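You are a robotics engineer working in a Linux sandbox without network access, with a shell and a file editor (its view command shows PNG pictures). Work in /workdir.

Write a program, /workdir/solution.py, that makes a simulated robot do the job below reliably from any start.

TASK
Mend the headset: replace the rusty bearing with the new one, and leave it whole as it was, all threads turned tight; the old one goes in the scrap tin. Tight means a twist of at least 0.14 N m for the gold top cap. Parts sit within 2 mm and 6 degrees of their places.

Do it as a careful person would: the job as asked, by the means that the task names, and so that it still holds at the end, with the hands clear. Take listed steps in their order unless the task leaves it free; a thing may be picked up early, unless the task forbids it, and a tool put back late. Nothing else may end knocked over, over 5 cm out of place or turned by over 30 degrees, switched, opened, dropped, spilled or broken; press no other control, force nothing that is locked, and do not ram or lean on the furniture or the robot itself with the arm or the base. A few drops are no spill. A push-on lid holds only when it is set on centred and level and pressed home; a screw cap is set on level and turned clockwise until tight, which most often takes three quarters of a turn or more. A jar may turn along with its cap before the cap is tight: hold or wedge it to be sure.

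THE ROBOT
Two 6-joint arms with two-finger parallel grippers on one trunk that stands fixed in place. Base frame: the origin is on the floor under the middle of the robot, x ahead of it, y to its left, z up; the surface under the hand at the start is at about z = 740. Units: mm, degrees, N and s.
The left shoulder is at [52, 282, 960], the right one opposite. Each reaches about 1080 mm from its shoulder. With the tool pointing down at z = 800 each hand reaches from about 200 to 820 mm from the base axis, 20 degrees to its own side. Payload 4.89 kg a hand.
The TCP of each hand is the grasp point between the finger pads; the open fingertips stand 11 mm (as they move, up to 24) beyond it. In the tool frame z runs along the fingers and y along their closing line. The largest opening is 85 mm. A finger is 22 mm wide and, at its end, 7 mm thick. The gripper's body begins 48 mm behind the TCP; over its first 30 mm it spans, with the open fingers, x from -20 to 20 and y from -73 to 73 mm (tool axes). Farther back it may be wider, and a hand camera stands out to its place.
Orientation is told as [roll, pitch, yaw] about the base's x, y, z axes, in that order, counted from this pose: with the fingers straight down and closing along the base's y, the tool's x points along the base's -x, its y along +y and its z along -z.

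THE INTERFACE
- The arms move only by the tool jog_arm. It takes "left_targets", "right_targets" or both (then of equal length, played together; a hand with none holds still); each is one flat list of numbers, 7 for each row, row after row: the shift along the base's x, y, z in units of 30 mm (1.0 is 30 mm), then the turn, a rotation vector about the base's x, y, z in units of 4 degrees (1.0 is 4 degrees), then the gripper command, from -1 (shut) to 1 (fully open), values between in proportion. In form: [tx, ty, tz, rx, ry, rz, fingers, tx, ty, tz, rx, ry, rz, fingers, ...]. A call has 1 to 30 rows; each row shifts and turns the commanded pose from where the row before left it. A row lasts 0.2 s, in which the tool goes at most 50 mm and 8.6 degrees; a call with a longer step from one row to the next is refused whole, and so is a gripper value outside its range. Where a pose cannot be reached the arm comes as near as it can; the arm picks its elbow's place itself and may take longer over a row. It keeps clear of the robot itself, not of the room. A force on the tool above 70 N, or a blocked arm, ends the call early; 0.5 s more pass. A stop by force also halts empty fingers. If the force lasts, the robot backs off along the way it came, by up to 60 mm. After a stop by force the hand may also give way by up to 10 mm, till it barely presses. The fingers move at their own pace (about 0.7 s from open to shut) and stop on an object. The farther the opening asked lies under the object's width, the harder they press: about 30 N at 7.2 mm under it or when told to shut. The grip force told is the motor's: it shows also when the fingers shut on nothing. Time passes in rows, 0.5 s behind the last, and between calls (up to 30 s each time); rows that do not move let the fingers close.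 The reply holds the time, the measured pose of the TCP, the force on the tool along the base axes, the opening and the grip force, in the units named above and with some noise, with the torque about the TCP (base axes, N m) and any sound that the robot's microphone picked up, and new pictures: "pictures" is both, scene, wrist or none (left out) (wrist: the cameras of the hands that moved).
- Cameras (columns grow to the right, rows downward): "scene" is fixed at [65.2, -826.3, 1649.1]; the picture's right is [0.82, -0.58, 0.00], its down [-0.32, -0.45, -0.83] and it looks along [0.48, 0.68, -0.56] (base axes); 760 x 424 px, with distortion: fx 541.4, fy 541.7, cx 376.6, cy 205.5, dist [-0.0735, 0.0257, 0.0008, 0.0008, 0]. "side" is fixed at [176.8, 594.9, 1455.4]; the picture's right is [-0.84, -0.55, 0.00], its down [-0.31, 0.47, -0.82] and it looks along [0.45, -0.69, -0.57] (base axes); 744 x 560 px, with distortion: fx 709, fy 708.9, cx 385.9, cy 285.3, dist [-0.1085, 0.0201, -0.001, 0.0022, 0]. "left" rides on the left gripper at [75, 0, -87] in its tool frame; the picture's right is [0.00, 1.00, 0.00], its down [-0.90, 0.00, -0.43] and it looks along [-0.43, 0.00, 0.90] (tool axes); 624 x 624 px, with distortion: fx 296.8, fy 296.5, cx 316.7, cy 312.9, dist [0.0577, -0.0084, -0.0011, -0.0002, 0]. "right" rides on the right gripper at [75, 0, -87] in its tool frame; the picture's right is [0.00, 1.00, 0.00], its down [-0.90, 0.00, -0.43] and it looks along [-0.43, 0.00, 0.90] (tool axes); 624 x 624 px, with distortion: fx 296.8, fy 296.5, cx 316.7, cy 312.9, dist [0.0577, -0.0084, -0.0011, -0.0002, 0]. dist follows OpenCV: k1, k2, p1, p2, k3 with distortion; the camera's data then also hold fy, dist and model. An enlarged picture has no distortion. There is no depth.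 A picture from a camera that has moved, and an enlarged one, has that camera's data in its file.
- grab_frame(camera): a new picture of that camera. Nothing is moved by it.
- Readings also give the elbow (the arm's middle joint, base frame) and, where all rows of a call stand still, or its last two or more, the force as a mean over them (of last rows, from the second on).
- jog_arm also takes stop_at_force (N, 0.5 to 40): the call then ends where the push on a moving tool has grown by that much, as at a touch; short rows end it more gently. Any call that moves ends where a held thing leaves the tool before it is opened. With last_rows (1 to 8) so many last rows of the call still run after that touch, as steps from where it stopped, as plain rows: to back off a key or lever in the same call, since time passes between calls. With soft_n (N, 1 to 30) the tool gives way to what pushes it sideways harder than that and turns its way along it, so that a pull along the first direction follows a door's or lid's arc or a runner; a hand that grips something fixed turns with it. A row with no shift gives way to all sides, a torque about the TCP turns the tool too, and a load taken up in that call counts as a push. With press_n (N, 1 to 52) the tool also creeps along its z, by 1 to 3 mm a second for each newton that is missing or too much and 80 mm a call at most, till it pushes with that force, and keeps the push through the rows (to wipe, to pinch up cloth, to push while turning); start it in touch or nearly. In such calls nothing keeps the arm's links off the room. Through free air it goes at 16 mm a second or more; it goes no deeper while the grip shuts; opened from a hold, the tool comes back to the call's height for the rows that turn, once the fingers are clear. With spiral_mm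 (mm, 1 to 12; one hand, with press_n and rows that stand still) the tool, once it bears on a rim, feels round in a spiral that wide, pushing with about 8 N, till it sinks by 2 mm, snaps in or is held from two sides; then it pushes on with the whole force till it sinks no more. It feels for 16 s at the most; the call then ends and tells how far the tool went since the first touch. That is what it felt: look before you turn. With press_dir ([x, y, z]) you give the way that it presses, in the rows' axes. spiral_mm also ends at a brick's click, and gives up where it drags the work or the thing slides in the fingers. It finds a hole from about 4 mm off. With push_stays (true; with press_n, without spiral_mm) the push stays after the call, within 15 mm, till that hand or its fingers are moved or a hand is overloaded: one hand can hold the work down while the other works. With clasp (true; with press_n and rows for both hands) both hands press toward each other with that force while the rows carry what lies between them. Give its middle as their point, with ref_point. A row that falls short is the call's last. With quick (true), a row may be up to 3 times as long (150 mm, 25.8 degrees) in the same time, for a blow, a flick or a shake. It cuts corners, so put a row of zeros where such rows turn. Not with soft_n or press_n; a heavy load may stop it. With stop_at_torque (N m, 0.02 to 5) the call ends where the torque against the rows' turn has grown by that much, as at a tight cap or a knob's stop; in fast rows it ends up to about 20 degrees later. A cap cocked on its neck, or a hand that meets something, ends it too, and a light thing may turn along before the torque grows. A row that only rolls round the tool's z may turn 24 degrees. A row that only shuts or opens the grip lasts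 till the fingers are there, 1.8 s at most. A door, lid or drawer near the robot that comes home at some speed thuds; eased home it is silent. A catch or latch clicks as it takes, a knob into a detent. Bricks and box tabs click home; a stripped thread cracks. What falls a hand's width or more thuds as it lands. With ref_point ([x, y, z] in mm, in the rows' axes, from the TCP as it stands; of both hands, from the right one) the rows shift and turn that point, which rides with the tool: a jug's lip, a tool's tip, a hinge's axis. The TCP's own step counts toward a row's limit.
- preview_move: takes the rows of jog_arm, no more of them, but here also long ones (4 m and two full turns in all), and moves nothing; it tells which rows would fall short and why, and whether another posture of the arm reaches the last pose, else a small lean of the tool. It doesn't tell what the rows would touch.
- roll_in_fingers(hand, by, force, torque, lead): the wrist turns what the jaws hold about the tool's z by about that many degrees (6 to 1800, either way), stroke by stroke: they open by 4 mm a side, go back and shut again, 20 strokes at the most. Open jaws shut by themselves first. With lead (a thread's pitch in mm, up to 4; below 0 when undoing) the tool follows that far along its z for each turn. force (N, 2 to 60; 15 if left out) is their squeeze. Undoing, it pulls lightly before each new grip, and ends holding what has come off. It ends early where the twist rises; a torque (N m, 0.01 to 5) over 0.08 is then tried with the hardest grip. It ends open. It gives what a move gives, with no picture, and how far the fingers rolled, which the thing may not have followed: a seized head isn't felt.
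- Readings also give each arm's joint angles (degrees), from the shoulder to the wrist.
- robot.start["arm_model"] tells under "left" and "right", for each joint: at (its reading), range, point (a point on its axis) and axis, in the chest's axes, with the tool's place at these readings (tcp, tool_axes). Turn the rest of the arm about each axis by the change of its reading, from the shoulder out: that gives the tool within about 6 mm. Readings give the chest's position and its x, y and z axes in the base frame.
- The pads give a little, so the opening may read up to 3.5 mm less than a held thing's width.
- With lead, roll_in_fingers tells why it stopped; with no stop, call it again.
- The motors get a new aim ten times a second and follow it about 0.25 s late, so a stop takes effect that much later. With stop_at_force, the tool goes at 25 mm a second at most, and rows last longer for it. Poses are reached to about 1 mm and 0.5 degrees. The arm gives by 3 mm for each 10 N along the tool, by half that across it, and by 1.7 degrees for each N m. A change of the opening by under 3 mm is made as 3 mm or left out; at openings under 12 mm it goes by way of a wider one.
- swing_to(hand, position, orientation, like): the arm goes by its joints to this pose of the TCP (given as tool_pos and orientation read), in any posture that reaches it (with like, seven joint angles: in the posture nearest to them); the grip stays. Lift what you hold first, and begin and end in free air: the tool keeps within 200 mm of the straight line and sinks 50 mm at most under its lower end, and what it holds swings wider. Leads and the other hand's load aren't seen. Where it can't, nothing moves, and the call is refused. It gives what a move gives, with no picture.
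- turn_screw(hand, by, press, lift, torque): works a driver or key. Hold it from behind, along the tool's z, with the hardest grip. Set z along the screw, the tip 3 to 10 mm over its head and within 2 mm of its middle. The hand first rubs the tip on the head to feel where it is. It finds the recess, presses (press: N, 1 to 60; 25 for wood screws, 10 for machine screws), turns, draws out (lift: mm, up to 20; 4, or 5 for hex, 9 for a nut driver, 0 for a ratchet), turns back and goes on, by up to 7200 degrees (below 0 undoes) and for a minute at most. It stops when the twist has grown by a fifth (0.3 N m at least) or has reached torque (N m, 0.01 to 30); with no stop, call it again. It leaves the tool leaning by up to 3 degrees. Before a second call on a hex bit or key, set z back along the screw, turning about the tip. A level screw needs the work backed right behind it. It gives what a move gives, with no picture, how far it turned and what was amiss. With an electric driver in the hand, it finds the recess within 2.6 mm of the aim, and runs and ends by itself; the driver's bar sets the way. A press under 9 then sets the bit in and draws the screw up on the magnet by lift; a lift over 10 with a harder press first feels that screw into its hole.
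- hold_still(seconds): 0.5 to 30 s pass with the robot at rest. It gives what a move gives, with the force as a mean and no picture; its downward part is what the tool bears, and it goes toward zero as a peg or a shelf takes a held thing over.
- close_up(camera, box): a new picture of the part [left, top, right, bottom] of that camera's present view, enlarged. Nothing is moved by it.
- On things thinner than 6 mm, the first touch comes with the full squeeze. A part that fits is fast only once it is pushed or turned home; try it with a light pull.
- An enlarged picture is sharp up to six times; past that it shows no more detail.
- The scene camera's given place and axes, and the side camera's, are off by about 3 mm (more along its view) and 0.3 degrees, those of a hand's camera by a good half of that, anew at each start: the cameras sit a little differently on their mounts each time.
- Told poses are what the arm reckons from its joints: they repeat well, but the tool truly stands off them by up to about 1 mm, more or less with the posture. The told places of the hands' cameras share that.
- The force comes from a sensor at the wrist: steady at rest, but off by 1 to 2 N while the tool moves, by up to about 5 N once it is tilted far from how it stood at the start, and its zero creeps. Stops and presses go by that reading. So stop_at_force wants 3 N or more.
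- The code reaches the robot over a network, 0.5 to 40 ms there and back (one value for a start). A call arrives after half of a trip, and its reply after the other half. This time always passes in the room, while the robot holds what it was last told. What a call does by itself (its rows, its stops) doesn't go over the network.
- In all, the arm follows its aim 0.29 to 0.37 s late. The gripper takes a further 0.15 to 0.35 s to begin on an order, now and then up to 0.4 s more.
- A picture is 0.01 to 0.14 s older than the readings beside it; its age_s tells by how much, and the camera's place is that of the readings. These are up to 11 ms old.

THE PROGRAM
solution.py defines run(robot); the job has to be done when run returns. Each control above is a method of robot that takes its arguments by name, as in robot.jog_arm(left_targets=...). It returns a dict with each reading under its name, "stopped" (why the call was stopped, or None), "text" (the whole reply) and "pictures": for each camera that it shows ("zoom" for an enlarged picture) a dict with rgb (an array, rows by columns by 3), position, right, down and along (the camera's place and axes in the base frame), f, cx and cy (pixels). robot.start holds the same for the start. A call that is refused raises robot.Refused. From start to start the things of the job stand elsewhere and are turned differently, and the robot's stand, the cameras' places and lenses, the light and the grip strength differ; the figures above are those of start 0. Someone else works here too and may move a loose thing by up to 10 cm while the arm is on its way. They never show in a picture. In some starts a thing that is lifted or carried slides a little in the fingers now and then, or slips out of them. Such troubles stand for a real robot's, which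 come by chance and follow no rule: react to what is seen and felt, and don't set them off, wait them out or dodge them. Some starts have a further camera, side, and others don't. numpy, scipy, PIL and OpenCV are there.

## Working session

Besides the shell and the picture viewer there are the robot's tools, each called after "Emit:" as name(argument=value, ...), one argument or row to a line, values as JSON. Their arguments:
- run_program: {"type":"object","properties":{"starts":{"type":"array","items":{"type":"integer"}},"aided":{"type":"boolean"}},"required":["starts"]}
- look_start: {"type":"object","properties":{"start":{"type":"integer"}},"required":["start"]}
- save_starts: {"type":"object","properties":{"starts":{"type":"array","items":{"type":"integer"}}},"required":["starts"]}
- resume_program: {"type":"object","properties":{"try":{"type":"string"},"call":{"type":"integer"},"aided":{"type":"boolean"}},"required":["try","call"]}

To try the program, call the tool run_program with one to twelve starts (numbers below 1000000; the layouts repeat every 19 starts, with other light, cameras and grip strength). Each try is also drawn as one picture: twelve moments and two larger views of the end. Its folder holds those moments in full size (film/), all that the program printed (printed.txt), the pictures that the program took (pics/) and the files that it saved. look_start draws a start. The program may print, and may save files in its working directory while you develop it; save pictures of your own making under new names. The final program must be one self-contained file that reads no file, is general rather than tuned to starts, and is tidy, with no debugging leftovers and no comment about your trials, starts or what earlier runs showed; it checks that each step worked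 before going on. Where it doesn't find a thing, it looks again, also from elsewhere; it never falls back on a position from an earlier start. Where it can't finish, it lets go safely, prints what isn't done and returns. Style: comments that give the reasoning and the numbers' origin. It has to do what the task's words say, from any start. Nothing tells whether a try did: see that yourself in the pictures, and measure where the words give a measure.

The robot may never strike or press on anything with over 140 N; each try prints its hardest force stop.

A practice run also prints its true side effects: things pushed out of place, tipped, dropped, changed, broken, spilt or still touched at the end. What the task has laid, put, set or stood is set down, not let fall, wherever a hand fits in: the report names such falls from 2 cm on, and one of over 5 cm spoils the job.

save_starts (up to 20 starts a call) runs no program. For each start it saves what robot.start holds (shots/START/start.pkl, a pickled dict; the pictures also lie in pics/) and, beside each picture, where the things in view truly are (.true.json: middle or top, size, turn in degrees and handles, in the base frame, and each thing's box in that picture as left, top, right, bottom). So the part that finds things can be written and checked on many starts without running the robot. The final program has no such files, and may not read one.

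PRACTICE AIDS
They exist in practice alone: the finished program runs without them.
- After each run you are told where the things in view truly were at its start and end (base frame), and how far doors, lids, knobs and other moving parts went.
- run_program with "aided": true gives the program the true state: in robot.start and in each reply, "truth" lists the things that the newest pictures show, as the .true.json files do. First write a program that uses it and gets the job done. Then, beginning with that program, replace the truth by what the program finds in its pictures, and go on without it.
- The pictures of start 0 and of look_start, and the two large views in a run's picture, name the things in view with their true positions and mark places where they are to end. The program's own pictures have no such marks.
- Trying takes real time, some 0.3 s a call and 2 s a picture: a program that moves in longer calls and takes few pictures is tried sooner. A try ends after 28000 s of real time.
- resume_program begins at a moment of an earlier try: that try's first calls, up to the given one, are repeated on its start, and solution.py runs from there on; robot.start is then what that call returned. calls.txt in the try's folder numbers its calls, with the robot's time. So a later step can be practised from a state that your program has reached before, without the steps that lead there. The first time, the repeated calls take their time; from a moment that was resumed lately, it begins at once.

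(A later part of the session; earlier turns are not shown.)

```bash
cd /workdir && sed -n 820,1212p main.py
```

```text
        excess = self.tip_height() + TOUCH_GIVE - self.stack_top
        arm.move(arm.within_reach(above))
        return excess

    # ---- taking and laying down

    def plan_grasp(self, part, pose):
        """The jaws close level and square to the part's axis; the hand leans with that axis as far as it can.

        A stem that is not upright is taken by its arm, with the hand swayed so that it can roll the stem over.
        """
        up, ways = pose.axis, [(0, part.hold, LEVEL)]
        if part is STEM:
            along = pose.matrix[:, 0]
            yaws, up = direction(along) + np.array([0, 180]), np.cross(along, np.cross(UP, along))
            ways = ways + [(25, STEM_ARM, LEVEL)] if pose.tilt < 45 else [(0, STEM_ARM, turn(20, along)),
                                                                          (25, STEM_ARM, LEVEL)]
        elif np.hypot(*up[:2]) > 0.15:
            yaws = direction(up) + np.array([0, 180])
        else:
            yaws = self.facing + np.arange(0, 360, 15)
        options = []
        for (extra, hold, sway), yaw in product(ways, yaws):
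            middle, axis = pose.apply(hold.middle), turn(-yaw).apply(up)
            square = (direction((axis[2], axis[0])) + 135) % 360 - 135   # upside down counts as leaning far up
            extra += abs(wrap(yaw - self.facing)) / 30 + sum(30 * np.cos(np.radians(yaw - missed)) ** 4
                                                             for place, missed in self.misses if apart(place, middle) < 15)
            # With the camera lower than at -30 degrees it could not check the part.
            for lean in {np.clip(square, -30, LEANS[1]), *range(-30, LEANS[1] + 1, 15)}:
                attitude, slope = sway * turn(yaw) * turn(lean, LEFT), abs(np.sin(np.radians(lean)))
                tips = middle - attitude.apply((hold.depth + 5 * slope) * UP)
                tips[2] = max(tips[2], self.bench + hold.gap + 11 * slope)   # a finger is 22 mm wide
                hand = Pose(tips + attitude.apply(fingertip(hold.width) * UP), attitude)
                options += [(extra + abs(square - lean) / 2 + (14 - slack) / 2, hand, hold.width + slack, hold)
                            for slack in (14, 7)]
        return self.choose(part, options, room=8)

    def pick_up(self, part):
        arm, pose = self.arm, self.locate(part)
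        hand, opening, hold = self.plan_grasp(part, pose)
        middle = pose.apply(hold.middle)
        arm.open_to(opening)
        self.travel(hand.shifted(HOVER * hand.axis))
        if arm.move(hand.shifted((hold.depth + 22) * hand.axis), step=6, stop_at_force=8) \
                or arm.move(hand, step=3, stop_at_force=5):   # a fingertip has met something
            arm.shift(1.5 * hand.axis)
        self.misses.append((middle, hand.yaw))
        if arm.pose.inv().apply(middle)[2] < -fingertip(hold.width) - 1:
            raise Slipped
        arm.grip(hold.width)
        self.misses.pop()
        self.grip = arm.pose.inv() * pose
        self.grip = self.grip.shifted(-self.grip.apply(hold.middle) * LEFT)   # the jaws centre it
        arm.shift(HOVER * UP, step=15)

    def take_off(self, part):
        """Draw the top part of the stack up off the steerer."""
        arm = self.arm
        if part is CAP:
            self.unscrew()
        else:
            arm.open_to(part.width + 12)
            self.travel(self.on_axis(max(self.stack_top, STEERER_TOP) + 10, part.width))
            arm.move(self.on_axis(self.stack_top + 10, part.width))
            if arm.move(self.on_axis(max(part.seat + part.bite, TUBE_TOP + 3), part.width), step=5, stop_at_force=8):
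                raise Slipped
            if part.seat == TUBE_TOP:   # only 4 mm of a bearing stand out: feel for the tube's rim round it
                arm.open_to(part.width + 3.5)
                arm.feel_down(self.on_axis(TUBE_TOP, arm.opening).place[2], 5)
                arm.shift(0.5 * UP)
            arm.grip(part.width)
            self.grip = Pose((self.seated(part).place[2] - arm.pose.place[2]) * UP, turn(self.heading - self.facing))
        self.stack.remove(part)
        rise = self.bench + max(self.stack_top, STEERER_TOP) + 8 - self.lowest(part, arm.pose)
        if arm.shift(rise * UP, step=5, stop_at_force=20):   # it has jammed, or the fingers hold the steerer
            raise Slipped

    def check_grip(self, part):
        """Measure how the part sits in the fingers, which leave it free along x and z and about y."""
        hand = self.arm.pose
        held = hand * self.grip
        view = self.arm.look_at(held.apply(part.shape.middle), part.shape.radius + 25)
        pose, agreement = fit([view], part.shown(held), held, 'xzbc' if part is STEM else 'xzb', hand.attitude)
        if agreement > RECOGNISED:
            self.grip = hand.inv() * pose
        return agreement > RECOGNISED

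    def plan_release(self, part, places, opening, room):
        """Of (cost, place), where and how the hand can best stand its part upright.

        If the hand cannot lean that far, it brings the part past its tipping point and lets it settle.
        """
        sway, level, _ = Rotation.align_vectors([UP], [self.grip.axis])[0].as_rotvec(degrees=True)
        sway = np.clip(sway, -SWAY, SWAY) * (abs(sway) > 30)
        level *= abs(level) > 4   # less than this is within the camera's error
        spin = direction(self.grip.matrix[:, 0]) - self.heading if part is STEM else -self.facing
        options = []
        for yaw in self.facing + np.arange(0, 360, 15):
            for lean in np.unique(np.clip(np.clip(level, *LEANS) + np.arange(-40, 41, 10), *LEANS)):
                hand = Pose((0, 0, 0), turn(yaw) * turn(sway, AHEAD) * turn(lean, LEFT))
                offset = np.r_[(hand * self.grip).place[:2], self.lowest(part, hand)]
                cost = abs(lean - np.clip(level, *LEANS)) * (5 if abs(level) > 90 else 1) + abs(wrap(yaw + spin)) / 10
                options += [(cost + extra, hand.shifted(place - offset), opening) for extra, place in places]
        return self.choose(part, options, room)[0]

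    def set_down(self, part, hand, opening):
        """Lower the part by touch and let go, unless it meets something well above the expected height."""
        arm = self.arm
        self.travel(hand.shifted(HOVER * UP), part)
        if not arm.feel_down(hand.place[2], 12) or arm.pose.place[2] > hand.place[2] + 12:
            arm.move(hand.shifted(HOVER * UP))
            return False
        self.loose[part] = arm.pose * self.grip
        if self.loose[part].tilt > 10:
            self.unsure.add(part)
        arm.open_to(opening)
        arm.shift(HOVER * hand.axis, step=15)
        return True

    def lay_aside(self, part):
        opening = self.arm.load + 10
        while self.spots:
            places = [((apart(spot, self.foot) + (spot - self.foot)[0] / 2) / 20, spot) for spot in self.spots]
            hand = self.plan_release(part, places, opening, room=30)
            if self.set_down(part, hand, opening):
                return True
            self.spots = [spot for spot in self.spots if apart(spot, hand.place) > 50]
        raise Failure(f'there is no room to lay the {part.name} down')

    def scrap(self, part):
        """Set the part on the tin's floor. The fingers open only a little there, or they would wedge in it."""
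        opening = part.width + 5
        for _ in range(ATTEMPTS):
            aim = self.tin.place
            hand = self.plan_release(part, [(0, aim + TIN_FLOOR * UP)], opening, room=12)
            self.travel(self.arm.within_reach(hand.shifted(150 * UP)), part)
            if not self.see_tin(aim):
                self.find_tin(aim)
            if apart(self.tin.place, aim) < 4 and self.set_down(part, hand, opening):
                self.travel(self.arm.within_reach(hand.shifted(150 * UP)))
                if not self.see_tin(aim):
                    self.find_tin(aim)
                return (np.abs(self.tin.inv().apply(self.loose[part].place)) < TIN_WALLS[2] - 10).all()
        raise Failure('the tin does not stay where it was seen')

    # ---- fitting

    def press_stack(self, expected):
        """Straddle the steerer with the fingertips, press down what is on it, and return the height of its top.

        A ring that is cocked is touched on its high side first, which levels it.
        """
        # As deep down as a bearing, the knuckles need more room to pass the steerer's top.
        arm, opening = self.arm, STEERER_WIDTH + (2.6 if expected > TUBE_TOP + 8 else 7.5)
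        self.travel(self.on_axis(max(self.tip_height(), expected + 12), opening))
        arm.open_to(opening)
        for force in (8, 16, 24):
            arm.feel_down(self.on_axis(expected, opening).place[2], expected - self.stack_top + force / 2, force)
            height = self.tip_height() + TOUCH_GIVE
            if height < expected + 1.5:
                break
        arm.shift(6 * UP)
        return height

    def bring_over(self, part):
        """Hold the part just over the steerer; returns the hand's pose, or None if the part sits askew in it.

        The grip is checked beside the steerer, whose grey top would otherwise blend with the part.
        """
        arm = self.arm

        def over(shift):
            attitude = turn(self.heading - self.grip.yaw if part is STEM else self.facing)
            top = self.foot + (max(self.stack_top, STEERER_TOP) + 5 + part.half) * UP
            return Pose(top + shift - attitude.apply(self.grip.place), attitude)

        def square():
            return (self.grip.tilt < 6 and abs(self.grip.place[0]) < (2 if part is CAP else 4)
                    and abs(wrap(over(0).yaw - arm.bearing(self.foot))) < 145)

        if square():
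            side = turn(self.facing).apply(LEFT)
            self.travel(over(np.copysign(60, side @ (arm.shoulder - self.foot)) * side + 5 * UP), part)
            if self.check_grip(part) and square():
                arm.move(over(0))
                return over(0)
        self.lay_aside(part)
        return None

    def slide_on(self, part):
        """Slide a part down the steerer to its seat, and check that it is there."""
        arm, hand = self.arm, self.bring_over(part)
        if hand is None:
            return False
        # A bearing is let go when the fingertips reach the tube's rim.
        home = max(self.seated(part).place[2] - self.grip.place[2], self.on_axis(TUBE_TOP, part.width).place[2])
        if arm.move(hand.shifted(-12 * UP), step=2, stop_at_force=6):
            arm.rest(3, press_n=10, spiral_mm=5)   # it bears on the steerer's rim: feel round for the bore
        for _ in range(3):
            if home + 2.5 < arm.pose.place[2] < hand.place[2] - 9:
                arm.feel_down(home, 9, force=22)
        if arm.pose.place[2] > home + 4:
            arm.move(arm.aim.at_height(hand.place[2] + 3), step=12)
            self.lay_aside(part)
            return False
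        arm.open_to(part.width + 10)
        top = part.seat + part.half
        excess = self.press_stack(top) - top
        self.stack.append(part)
        return abs(excess) < 1.8 and (part is not STEM or self.align_stem())

    def stem_error(self):
        """How far the stem is turned from its heading at the start."""
        self.arm.open_to(85)
        self.travel(self.on_axis(self.stack_top + 40, 85))
        stem = self.seated(STEM)
        view = self.arm.look_at(stem.apply(STEM.shape.middle), 90)
        pose, agreement = best(fit([view], STEM.shape, stem * Pose((0, 0, 0), turn(by)), 'c') for by in (0, -25, 25))
        if agreement < RECOGNISED:
            raise Failure('the stem does not look as it should')
        return wrap(pose.yaw - self.heading)

    def align_stem(self):
        arm = self.arm
        for _ in range(3):
            error = self.stem_error()
            if abs(error) < 2.5:
                return True
            arm.open_to(STEM.width + 12)
            arm.move(self.on_axis(STEM.seat + STEM.bite, STEM.width) * Pose((0, 0, 0), turn(error)))
            arm.grip(STEM.width)
            arm.roll(-error, step=3)
            arm.open_to(STEM.width + 12)
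        return False

    # ---- the cap's thread

    def regrip_cap(self, wound):
        """Take the cap anew with the wrist wound for a stroke."""
        arm = self.arm
        arm.open_to(CAP.width + 10)
        arm.wind_to(wound)
        arm.shift(self.on_axis(CAP_TIPS, CAP.width).place - arm.aim.place, step=10)
        arm.grip(CAP.width)

    def cap_is_caught(self):
        """Pull the cap 4 mm up; if the thread holds, the arm gives instead, with some 10 N."""
        arm = self.arm
        before = arm.pose.place[2]
        arm.shift(4 * UP)
        caught = arm.pose.place[2] < before + 2 or arm.read('contact_force')[2] < -6
        arm.shift(-4 * UP)
        return caught

    def unscrew(self):
        arm = self.arm
        arm.open_to(CAP.width + 12)
        if apart(arm.pose.place, self.foot) > 5 or arm.pose.tilt > 1:
            self.travel(self.on_axis(self.stack_top + 10, CAP.width))
        for _ in range(9):
            self.regrip_cap(-STROKE / 2)
            arm.roll(30, PITCH, step=8)   # gently while it is tight
            arm.roll(STROKE - 30, PITCH)
            if not self.cap_is_caught():
                self.grip = Pose(-(CAP.bite + fingertip(CAP.width)) * UP)
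                return
        raise Failure('the cap does not come off')

    def tighten(self):
        """Turn the held cap down till its twist is reached; returns whether it was."""
        arm = self.arm
        for stroke in range(9):
            # The twist builds up over the last 30 degrees, so these rows are short enough to stop in time.
            if arm.roll(-STROKE / 2 - arm.wound, PITCH, step=12, stop_at_torque=0.1):
                break
            if stroke == 0 and not self.cap_is_caught():
                return False
            self.regrip_cap(STROKE / 2)
        else:
            return False
        self.regrip_cap(max(arm.wound, -90))
        arm.rest()
        slack = arm.read('wrist_torque')[2]
        for _ in range(16):
            arm.play([np.r_[0, 0, 0, 0, 0, -4], np.zeros(6), np.zeros(6)])
            twist = arm.read('wrist_torque')[2] - slack
            if abs(twist) > TIGHT_AIM:
                break
        return abs(twist) > TIGHT + 0.03

    def screw_on(self, part):
        arm, hand = self.arm, self.bring_over(part)
        if hand is None:
            return False
        arm.wind_to(STROKE / 2)
        # The thread begins 1 mm under the steerer's top.
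        start = self.bench + STEERER_TOP - 1 + part.half - self.grip.place[2]
        arm.shift((self.foot - (arm.aim * self.grip).place) * (1, 1, 0))
        arm.feel_down(start, 5)
        arm.shift(-0.7 * UP)   # a light push, for the thread to catch
        self.stack.append(part)
        tight = self.tighten()
        arm.open_to(part.width + 10)
        return tight and abs(self.feel_cap()) < 1.8

    def check_stem(self):
        """Should the cap have dragged the stem round, slacken it, set the stem right and tighten again."""
        arm = self.arm
        for _ in range(3):
            if abs(self.stem_error()) < 4:
                return
            self.regrip_cap(0)
            arm.roll(120, PITCH, step=8)
            arm.open_to(CAP.width + 10)
            self.align_stem()
            self.regrip_cap(STROKE / 2)
            if not self.tighten():
                raise Failure('the cap does not come tight')
        raise Failure('the stem does not stay on its heading')

    # ---- the whole

    def recover(self, part):
        """After a slip the part is either back on the steerer or lies about under the hand."""
        arm = self.arm
        place = arm.pose.place
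        self.loose.pop(part, None)
        if part in self.stack:
            self.stack.remove(part)
        arm.open_to(max(arm.opening, part.width + 7))
        arm.move(arm.within_reach(arm.aim.shifted(15 * arm.aim.axis)))
        arm.rest(5)   # till it has stopped rolling
        if place[2] > self.bench + TUBE_TOP:
            self.travel(self.on_axis(max(self.stack_top, STEERER_TOP) + 25, 0))
            if self.press_stack(part.seat + part.half) > self.stack_top + 2:
                self.stack.append(part)
                if part is STEM:
                    self.align_stem()
                return
        self.loose[part] = Pose(place)
        self.unsure.add(part)

    def carry(self, part, deliver):
        """Take a part from wherever it is and deliver it, afresh after any slip or failed check."""
        for _ in range(ATTEMPTS):
            try:
                (self.take_off if part in self.stack else self.pick_up)(part)
                self.check_grip(part)
                if deliver(part):
                    return
            except Slipped:
                self.recover(part)
        raise Failure(f'the {part.name} did not get there in {ATTEMPTS} attempts')

    def steps(self):
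        def carrying(part, deliver):
            return lambda: self.carry(part, deliver)

        return [('find the headset', self.find_headset),
                ('find the tin and the new bearing', self.survey),
                ('measure the headset', self.gauge_headset),
                *((f'take off the {part.name}', carrying(part, self.lay_aside)) for part in (CAP, STEM, SLEEVE, COVER)),
                ('put the rusty bearing in the tin', carrying(RUSTY, self.scrap)),
                *((f'fit the {part.name}', carrying(part, self.slide_on)) for part in (NEW, COVER, SLEEVE, STEM)),
                ('screw the cap tight', carrying(CAP, self.screw_on)),
                ('check the stem\'s heading', self.check_stem)]

    def withdraw(self):
        """Lower what is still held till it rests on something, let go, and take the hand clear."""
        arm = self.arm
        if arm is None:
            return
        try:
            if arm.load:
                arm.feel_down(self.bench + 40, 25)
        except Slipped:
            pass
        arm.open_to(min(arm.opening + 8, 85))
        arm.move(arm.within_reach(arm.aim.at_height(self.bench + 240)), step=20)
        arm.move(arm.within_reach(Pose(self.foot + (-150, 0, 330))))


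def run(robot):
    job = Job(robot)
    steps = job.steps()
    try:
        while steps:
            steps[0][1]()
            steps.pop(0)
        print('The headset is mended and the rusty bearing is in the tin.')
    except (Failure, Slipped, robot.Refused) as trouble:
        print(f'Stopped: {trouble or "a part slipped"}. Not done: {"; ".join(name for name, _ in steps)}.')
    job.withdraw()
```

```bash
cd /workdir && cat footer.py stress.py toss.py mk.sh lg.sh tl.sh ov.py raw.py; ls runs | tail -40; nproc
```

```text
# ======== DEV FOOTER ========
import pickle as _pk, traceback as _tb, time as _time
np.set_printoptions(suppress=True, precision=1, linewidth=200)
_S = dict(n=0, depth=0, t=0, truth=[], calls=0, fits=[])
_LOG = open('log.txt', 'w')
def _log(*a): print(f"{_S['t']:6.1f} c{_S['calls']:<4}" + ' ' * _S['depth'], *a, file=_LOG, flush=True)
def _fmt(x):
    if isinstance(x, Pose): return f'<{x.place} yaw{x.yaw:.1f} tilt{x.tilt:.1f}>'
    if isinstance(x, Part): return x.name
    if isinstance(x, Hold): return f'w{x.width}'
    if isinstance(x, Shape): return x.colour
    if isinstance(x, (tuple, list)): return '(' + ' '.join(_fmt(y) for y in x[:4]) + ')'
    if isinstance(x, (float, np.floating)): return f'{x:.2f}'
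    if callable(x): return x.__name__
    if isinstance(x, View): return f'view{x.n}'
    return str(x)
_TN = {'gold top cap': 'gold top cap', 'stem': 'black stem', 'red sleeve': 'red steerer', 'bearing cover': 'bearing cover', 'rusty bearing': 'rusty', 'new bearing': 'new bearing'}
def _truth(part):
    for t in _S['truth']:
        if _TN[part.name] in t['name'] and 'centre' in t and t['centre'][2] != 774:
            c = np.array(t['centre'], float)
            if part is STEM: return f"TRUE mid {c} yaw{t['yaw'] + 90} tilt{t['tilt']}"
            return f"TRUE {c} yaw{t['yaw'] + 90} tilt{t['tilt']}"
    return ''
class _Robot:
    def __init__(s, r):
        s.r = r; s.start = dict(r.start); s.Refused = r.Refused
        if not {'left', 'right'} <= set(s.start.get('pictures') or {}):
            s.start['pictures'] = {c: r.grab_frame(camera=c)['pictures'][c] for c in ('left', 'right')}
    def __getattr__(s, name):
        f = getattr(s.r, name)
        def g(**kw):
            rep = f(**kw); _S['calls'] += 1; _S['t'] = rep.get('time_s', _S['t'])
            if rep.get('pictures') and 'truth' in rep: _S['truth'] = rep['truth']
            if name == 'jog_arm':
                h = 'left' if 'left_targets' in kw else 'right'
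                snd = [l for l in rep['text'].split('\n') if 'sound' in l or 'heard' in l or 'short' in l]
                opts = {k: v for k, v in kw.items() if 'targets' not in k}
                _log('  .', h[0], len(kw[h + '_targets']) // 7, opts or '', rep[h + '_tool_pos'], rep[h + '_orientation'], 'F', rep[h + '_contact_force'], 'Tz', rep[h + '_wrist_torque'][2], 'w', rep[h + '_gripper_width'], 'j6', rep[h + '_joint angles'][-1], ('STOP ' + rep['stopped'][:160]) if rep['stopped'] else '', *[x[:200] for x in snd])
            return rep
        return g
_vi = View.__init__
def _view_init(self, picture, pose, wood, hidden):
    _vi(self, picture, pose, wood, hidden); _S['n'] += 1; self.n = _S['n']
    pic = {k: v for k, v in picture.items() if k != 'rgb'}; pic['png'] = cv2.imencode('.png', picture['rgb'])[1]
    _pk.dump(dict(pic=pic, place=pose.place, quat=pose.attitude.as_quat(), wood=wood, hidden=hidden, truth=_S['truth']), open(f'v{self.n:03d}.pkl', 'wb'))
View.__init__ = _view_init
_fit = fit
def fit(views, shape, pose, free, frame=LEVEL):
    r = _fit(views, shape, pose, free, frame)
    with open('fits.txt', 'a') as f:
        for view in views: print(view.n, shape.colour, free, *np.round(r[0].place, 2), *np.round(r[0].attitude.as_quat(), 4), round(r[1], 3), file=f)
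    _S['last'] = r
    return r
_rec = recognise
def recognise(part, views, place, bench):
    r = _rec(part, views, place, bench)
    _log('= recognise', part.name, _fmt(r), *[f'v{v.n}' for v in views], _truth(part))
    with open('rec.txt', 'a') as f: print(repr((part.name, [v.n for v in views], place.tolist(), float(bench), _truth(part))), file=f)
    return r
def _wrap(name):
    f = getattr(Job, name)
    def g(self, *a, **k):
        _log('>', name, *[_fmt(x) for x in a if not isinstance(x, list)]); _S['depth'] += 1
        try: r = f(self, *a, **k)
        except Exception as e:
            _S['depth'] -= 1; _log('<', name, 'RAISED', repr(e)); raise
        _S['depth'] -= 1; extra = ''
        if name == 'check_grip': extra = f"v{_S['n']} a{_S['last'][1]:.2f} grip {_fmt(self.grip)} abs {_fmt(self.arm.pose * self.grip)} {_truth(a[0])}"
        if name == 'locate': extra = f"v{_S['n']} a{_S['last'][1]:.2f} {_truth(a[0])}"
        if name == 'see_tin': extra = f"v{_S['n']} a{_S['last'][1]:.2f} {_fmt(self.tin)} " + str([(t.get('top') or t['centre'], t['yaw']) for t in _S['truth'] if 'scrap' in t['name']])
        if name in ('find_headset', 'gauge_headset', 'survey'): extra = f'foot {self.foot} heading {self.heading:.1f} ' + (self.arm.side if self.arm else '')
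        if name == 'find_spots': extra = f'{len(self.spots)} ' + ' '.join(str((s - self.foot)[:2].round().astype(int)) for s in self.spots)
        if name in ('stem_error', 'tell_stem_side'): extra = f"v{_S['n']} " + _truth(STEM)
        _log('<', name, _fmt(r) if r is not None else '', extra)
        return r
    g.__name__ = name
    setattr(Job, name, g)
for _n in 'find_headset survey find_spots see_tin find_tin find locate gauge_headset feel_cap plan_grasp pick_up take_off check_grip plan_release set_down lay_aside scrap press_stack bring_over slide_on stem_error align_stem cap_is_caught unscrew tighten screw_on check_stem recover carry withdraw'.split():
    if hasattr(Job, _n): _wrap(_n)
_run = run
def run(robot):
    try: _run(_Robot(robot))
    except Exception:
        _log(_tb.format_exc()); print(_tb.format_exc()[-900:])
    print('t', _S['t'], 'calls', _S['calls'], 'views', _S['n'], 'cpu', round(_time.process_time()))

# ---- stress: drop each carried part once, somewhere on a travel
import random as _rnd
_D = dict(armed=False, rng=None, skip=0)
_ga = _Robot.__getattr__
def _getattr(s, name):
    g = _ga(s, name)
    if name != 'jog_arm': return g
    def h(**kw):
        job = _D.get('job'); key = [k for k in kw if 'targets' in k][0]
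        rows = np.reshape(kw[key], (-1, 7)).copy()
        if _D['armed'] and job and job.arm.load and len(kw) == 1 and len(rows) >= 4:
            path = job.arm.pose.place + np.cumsum(rows[:, :3], 0) * 30
            ok = [k for k in range(len(rows)) if np.abs(rows[k, :3]).max() > 0.2 and path[k][2] > job.bench + 90]
            if ok:
                k = _D['rng'].choice(ok); _D['armed'] = False
                k = max(0, k - 1)
                rows = np.vstack([rows, np.zeros((3, 7))])[:k + 4]
                rows[k:, 6] = (job.arm.load + _D['rng'].uniform(5, 14)) / 42.5 - 1
                g(**{key: rows.ravel().tolist()})
                rep = dict(g(**{key: [0] * 6 + [-1]}))
                rep['stopped'] = 'the held thing left the tool'
                _log('!!!! DROPPED near', path[min(k + 1, len(path) - 1)] - job.foot)
                return rep
        return g(**kw)
    return h
_Robot.__getattr__ = _getattr
_carry = Job.carry
def _c(self, part, deliver):
    if _D['rng'] is None: _D['rng'] = _rnd.Random(int(self.foot.sum() * 1000))
    _D['job'] = self; _D['armed'] = _D['rng'].random() < PDROP and part.name in WHICH
    return _carry(self, part, deliver)
Job.carry = _c
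PDROP = 1.0
WHICH = [p.name for p in (CAP, STEM, SLEEVE, COVER, RUSTY, NEW)]

# ---- toss test
import random as _rnd
def _run(robot):
    job = Job(robot)
    for name, step in job.steps()[:7]: step()
    job.carry(RUSTY, job.lay_aside)
    rng = _rnd.Random(int(job.foot.sum() * 1000)); arm = job.arm
    def toss(part):
        posts = job.obstacles()
        spots = [s for s in job.spots if s[0] > 370 and s[0] < job.foot[0] - 110]
        spot = max(spots, key=lambda s: min(100, np.hypot(*(posts[:, :2] - s[:2]).T).min()) + rng.uniform(0, 25))
        att = turn(rng.uniform(-60, 60)) * turn(rng.uniform(-45, 45), AHEAD) * turn(rng.uniform(-30, 55), LEFT)
        job.travel(Pose(spot + rng.uniform(75, 115) * UP, att), part)
        arm.open_to(arm.load + 12); arm.rest(3)
        _log('!!!! TOSSED', part.name)
        job.loose[part] = Pose(arm.pose.place); job.unsure.add(part)
        return True
    def right(part):
        ok = job.grip.tilt < 6 and abs(job.grip.place[0]) < (2 if part is CAP else 4)
        _log('!!!! HELD', part.name, ok, _truth(part))
        job.lay_aside(part)
        return ok
    dead = set()
    for part in ORDER:
        if part in dead: continue
        try:
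            job.carry(part, toss); job.carry(part, right)
        except Failure as e:
            _log('!!!! FAILED', e); print('FAILED', e); dead.add(part)
            if arm.load: job.withdraw()
    job.withdraw()
ORDER = [STEM, COVER, CAP, SLEEVE, RUSTY, NEW, STEM, STEM]
#!/bin/bash
cat /workdir/main.py /workdir/footer.py "$@" > /workdir/solution.py
#!/bin/bash
sed -E 's/the force on the tool changed by as much.*//; s/, /,/g; s/ +/ /g' "$1/log.txt" | cut -c1-${2:-170}
#!/bin/bash
# compact recovery log
./lg.sh $1 400 | grep -E '!!!!|= recognise.*v[0-9]+ v[0-9]+|< locate|< plan_release|< set_down|RAISED|< check_grip|passed its|< press_stack' | grep -v -E '< (lay_aside|bring_over|slide_on|screw_on|carry|scrap) RAISED' | sed -E 's/grip <\[([^]]*)\]/g[\1]/; s/abs <[^>]*> //; s/gold top cap|red sleeve|bearing cover|rusty bearing|new bearing//; s/< //; s/ +/ /g' | awk -v a=${2:-0} -v b=${3:-99999} '$1>=a && $1<=b' | cut -c1-150
# ov.py rundir cols size n1 n2 ... : overlays of the best/last fit of each view
import sys,pickle,os,glob
from main import *
import main
SH={s.colour:s for s in [p.shape for p in (CAP,STEM,SLEEVE,COVER,RUSTY,NEW)]+[TIN]}
PT={p.shape.colour:p for p in (CAP,STEM,SLEEVE,COVER,RUSTY,NEW)}
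def load(d,n):
    r=pickle.load(open(f'{d}/v{n:03d}.pkl','rb')); p=r['pic']; p['rgb']=cv2.imdecode(p['png'],1)
    v=View(p,Pose(r['place'],Rotation.from_quat(r['quat'])),r['wood'],r['hidden']); v.n=n; v.truth=r['truth']
    v.rgb=cv2.undistort(p['rgb'],lens(p),np.array(p['dist'])) if 'dist' in p else p['rgb']
    return v
def draw(v,shape=None,pose=None,size=400,text=''):
    im=v.rgb.copy(); im[v.clear==0]=im[v.clear==0]//2+np.uint8([0,0,70])
    if shape:
        e=cv2.morphologyEx(v.mask(shape.colour),cv2.MORPH_GRADIENT,np.ones((2,2),np.uint8))>0; im[e]=(255,0,255)
        if pose:
          for b in list(shape.bodies)+list(shape.bore):
            cv2.polylines(im,[cv2.convexHull((v.project(pose.apply(b))*16).astype(np.int32))],True,(0,255,0),1,cv2.LINE_AA,4)
    im=cv2.resize(im,(size,size),interpolation=cv2.INTER_AREA)[...,::-1].copy(); cv2.putText(im,text,(3,14),0,0.5,(0,255,255),1); return im
def sheet(ims,cols,out='v/a.png'):
    while len(ims)%cols: ims.append(ims[0]*0)
    cv2.imwrite(out,np.vstack([np.hstack(ims[i:i+cols]) for i in range(0,len(ims),cols)]))
if __name__=='__main__':
    d,cols,size=sys.argv[1],int(sys.argv[2]),int(sys.argv[3]); F=[l.split() for l in open(d+'/fits.txt')]
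    ns=[]
    for a in sys.argv[4:]: ns+=list(range(int(a.split('-')[0]),int(a.split('-')[-1])+1))
    ims=[]
    for n in ns or range(1,len(glob.glob(d+'/v*.pkl'))+1):
        if not os.path.exists(f'{d}/v{n:03d}.pkl'): continue
        v=load(d,n); f=[x for x in F if int(x[0])==n]
        if f:
            x=max(f,key=lambda x:float(x[-1])); q=np.array(x[3:],float); po=Pose(q[:3],Rotation.from_quat(q[3:7])); ims.append(draw(v,PT[x[1]].shown(po) if x[1] in PT else SH[x[1]],po,size,f'{n} {x[1]} {x[-1]} t{po.tilt:.0f}'))
        else: ims.append(draw(v,size=size,text=str(n)))
    sheet(ims,cols)
import sys
from ov import *
d,cols,size=sys.argv[1],int(sys.argv[2]),int(sys.argv[3]); g=float(sys.argv[4])
ims=[]
for a in sys.argv[5:]:
    for n in range(int(a.split('-')[0]),int(a.split('-')[-1])+1):
        v=load(d,n); im=(255*(v.rgb/255.)**g).astype(np.uint8)
        im=cv2.resize(im,(size,size),interpolation=cv2.INTER_AREA)[...,::-1].copy(); cv2.putText(im,str(n),(3,14),0,0.5,(0,255,255),1); ims.append(im)
sheet(ims,cols)
009_start6
009_start9
010_start10
010_start13
010_start2
010_start5
011_start0
012_start0
012_start1
012_start15
012_start4
013_start0
013_start1
013_start15
013_start18
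013_start4
013_start5
013_start6
013_start7
014_start4
015_start4
016_start4
017_start0
017_start15
017_start20
017_start26
017_start27
017_start4
018_start20
019_start20
020_start21
020_start22
020_start24
020_start29
020_start31
020_start33
021_start27
021_start35
021_start36
021_start43
2
```

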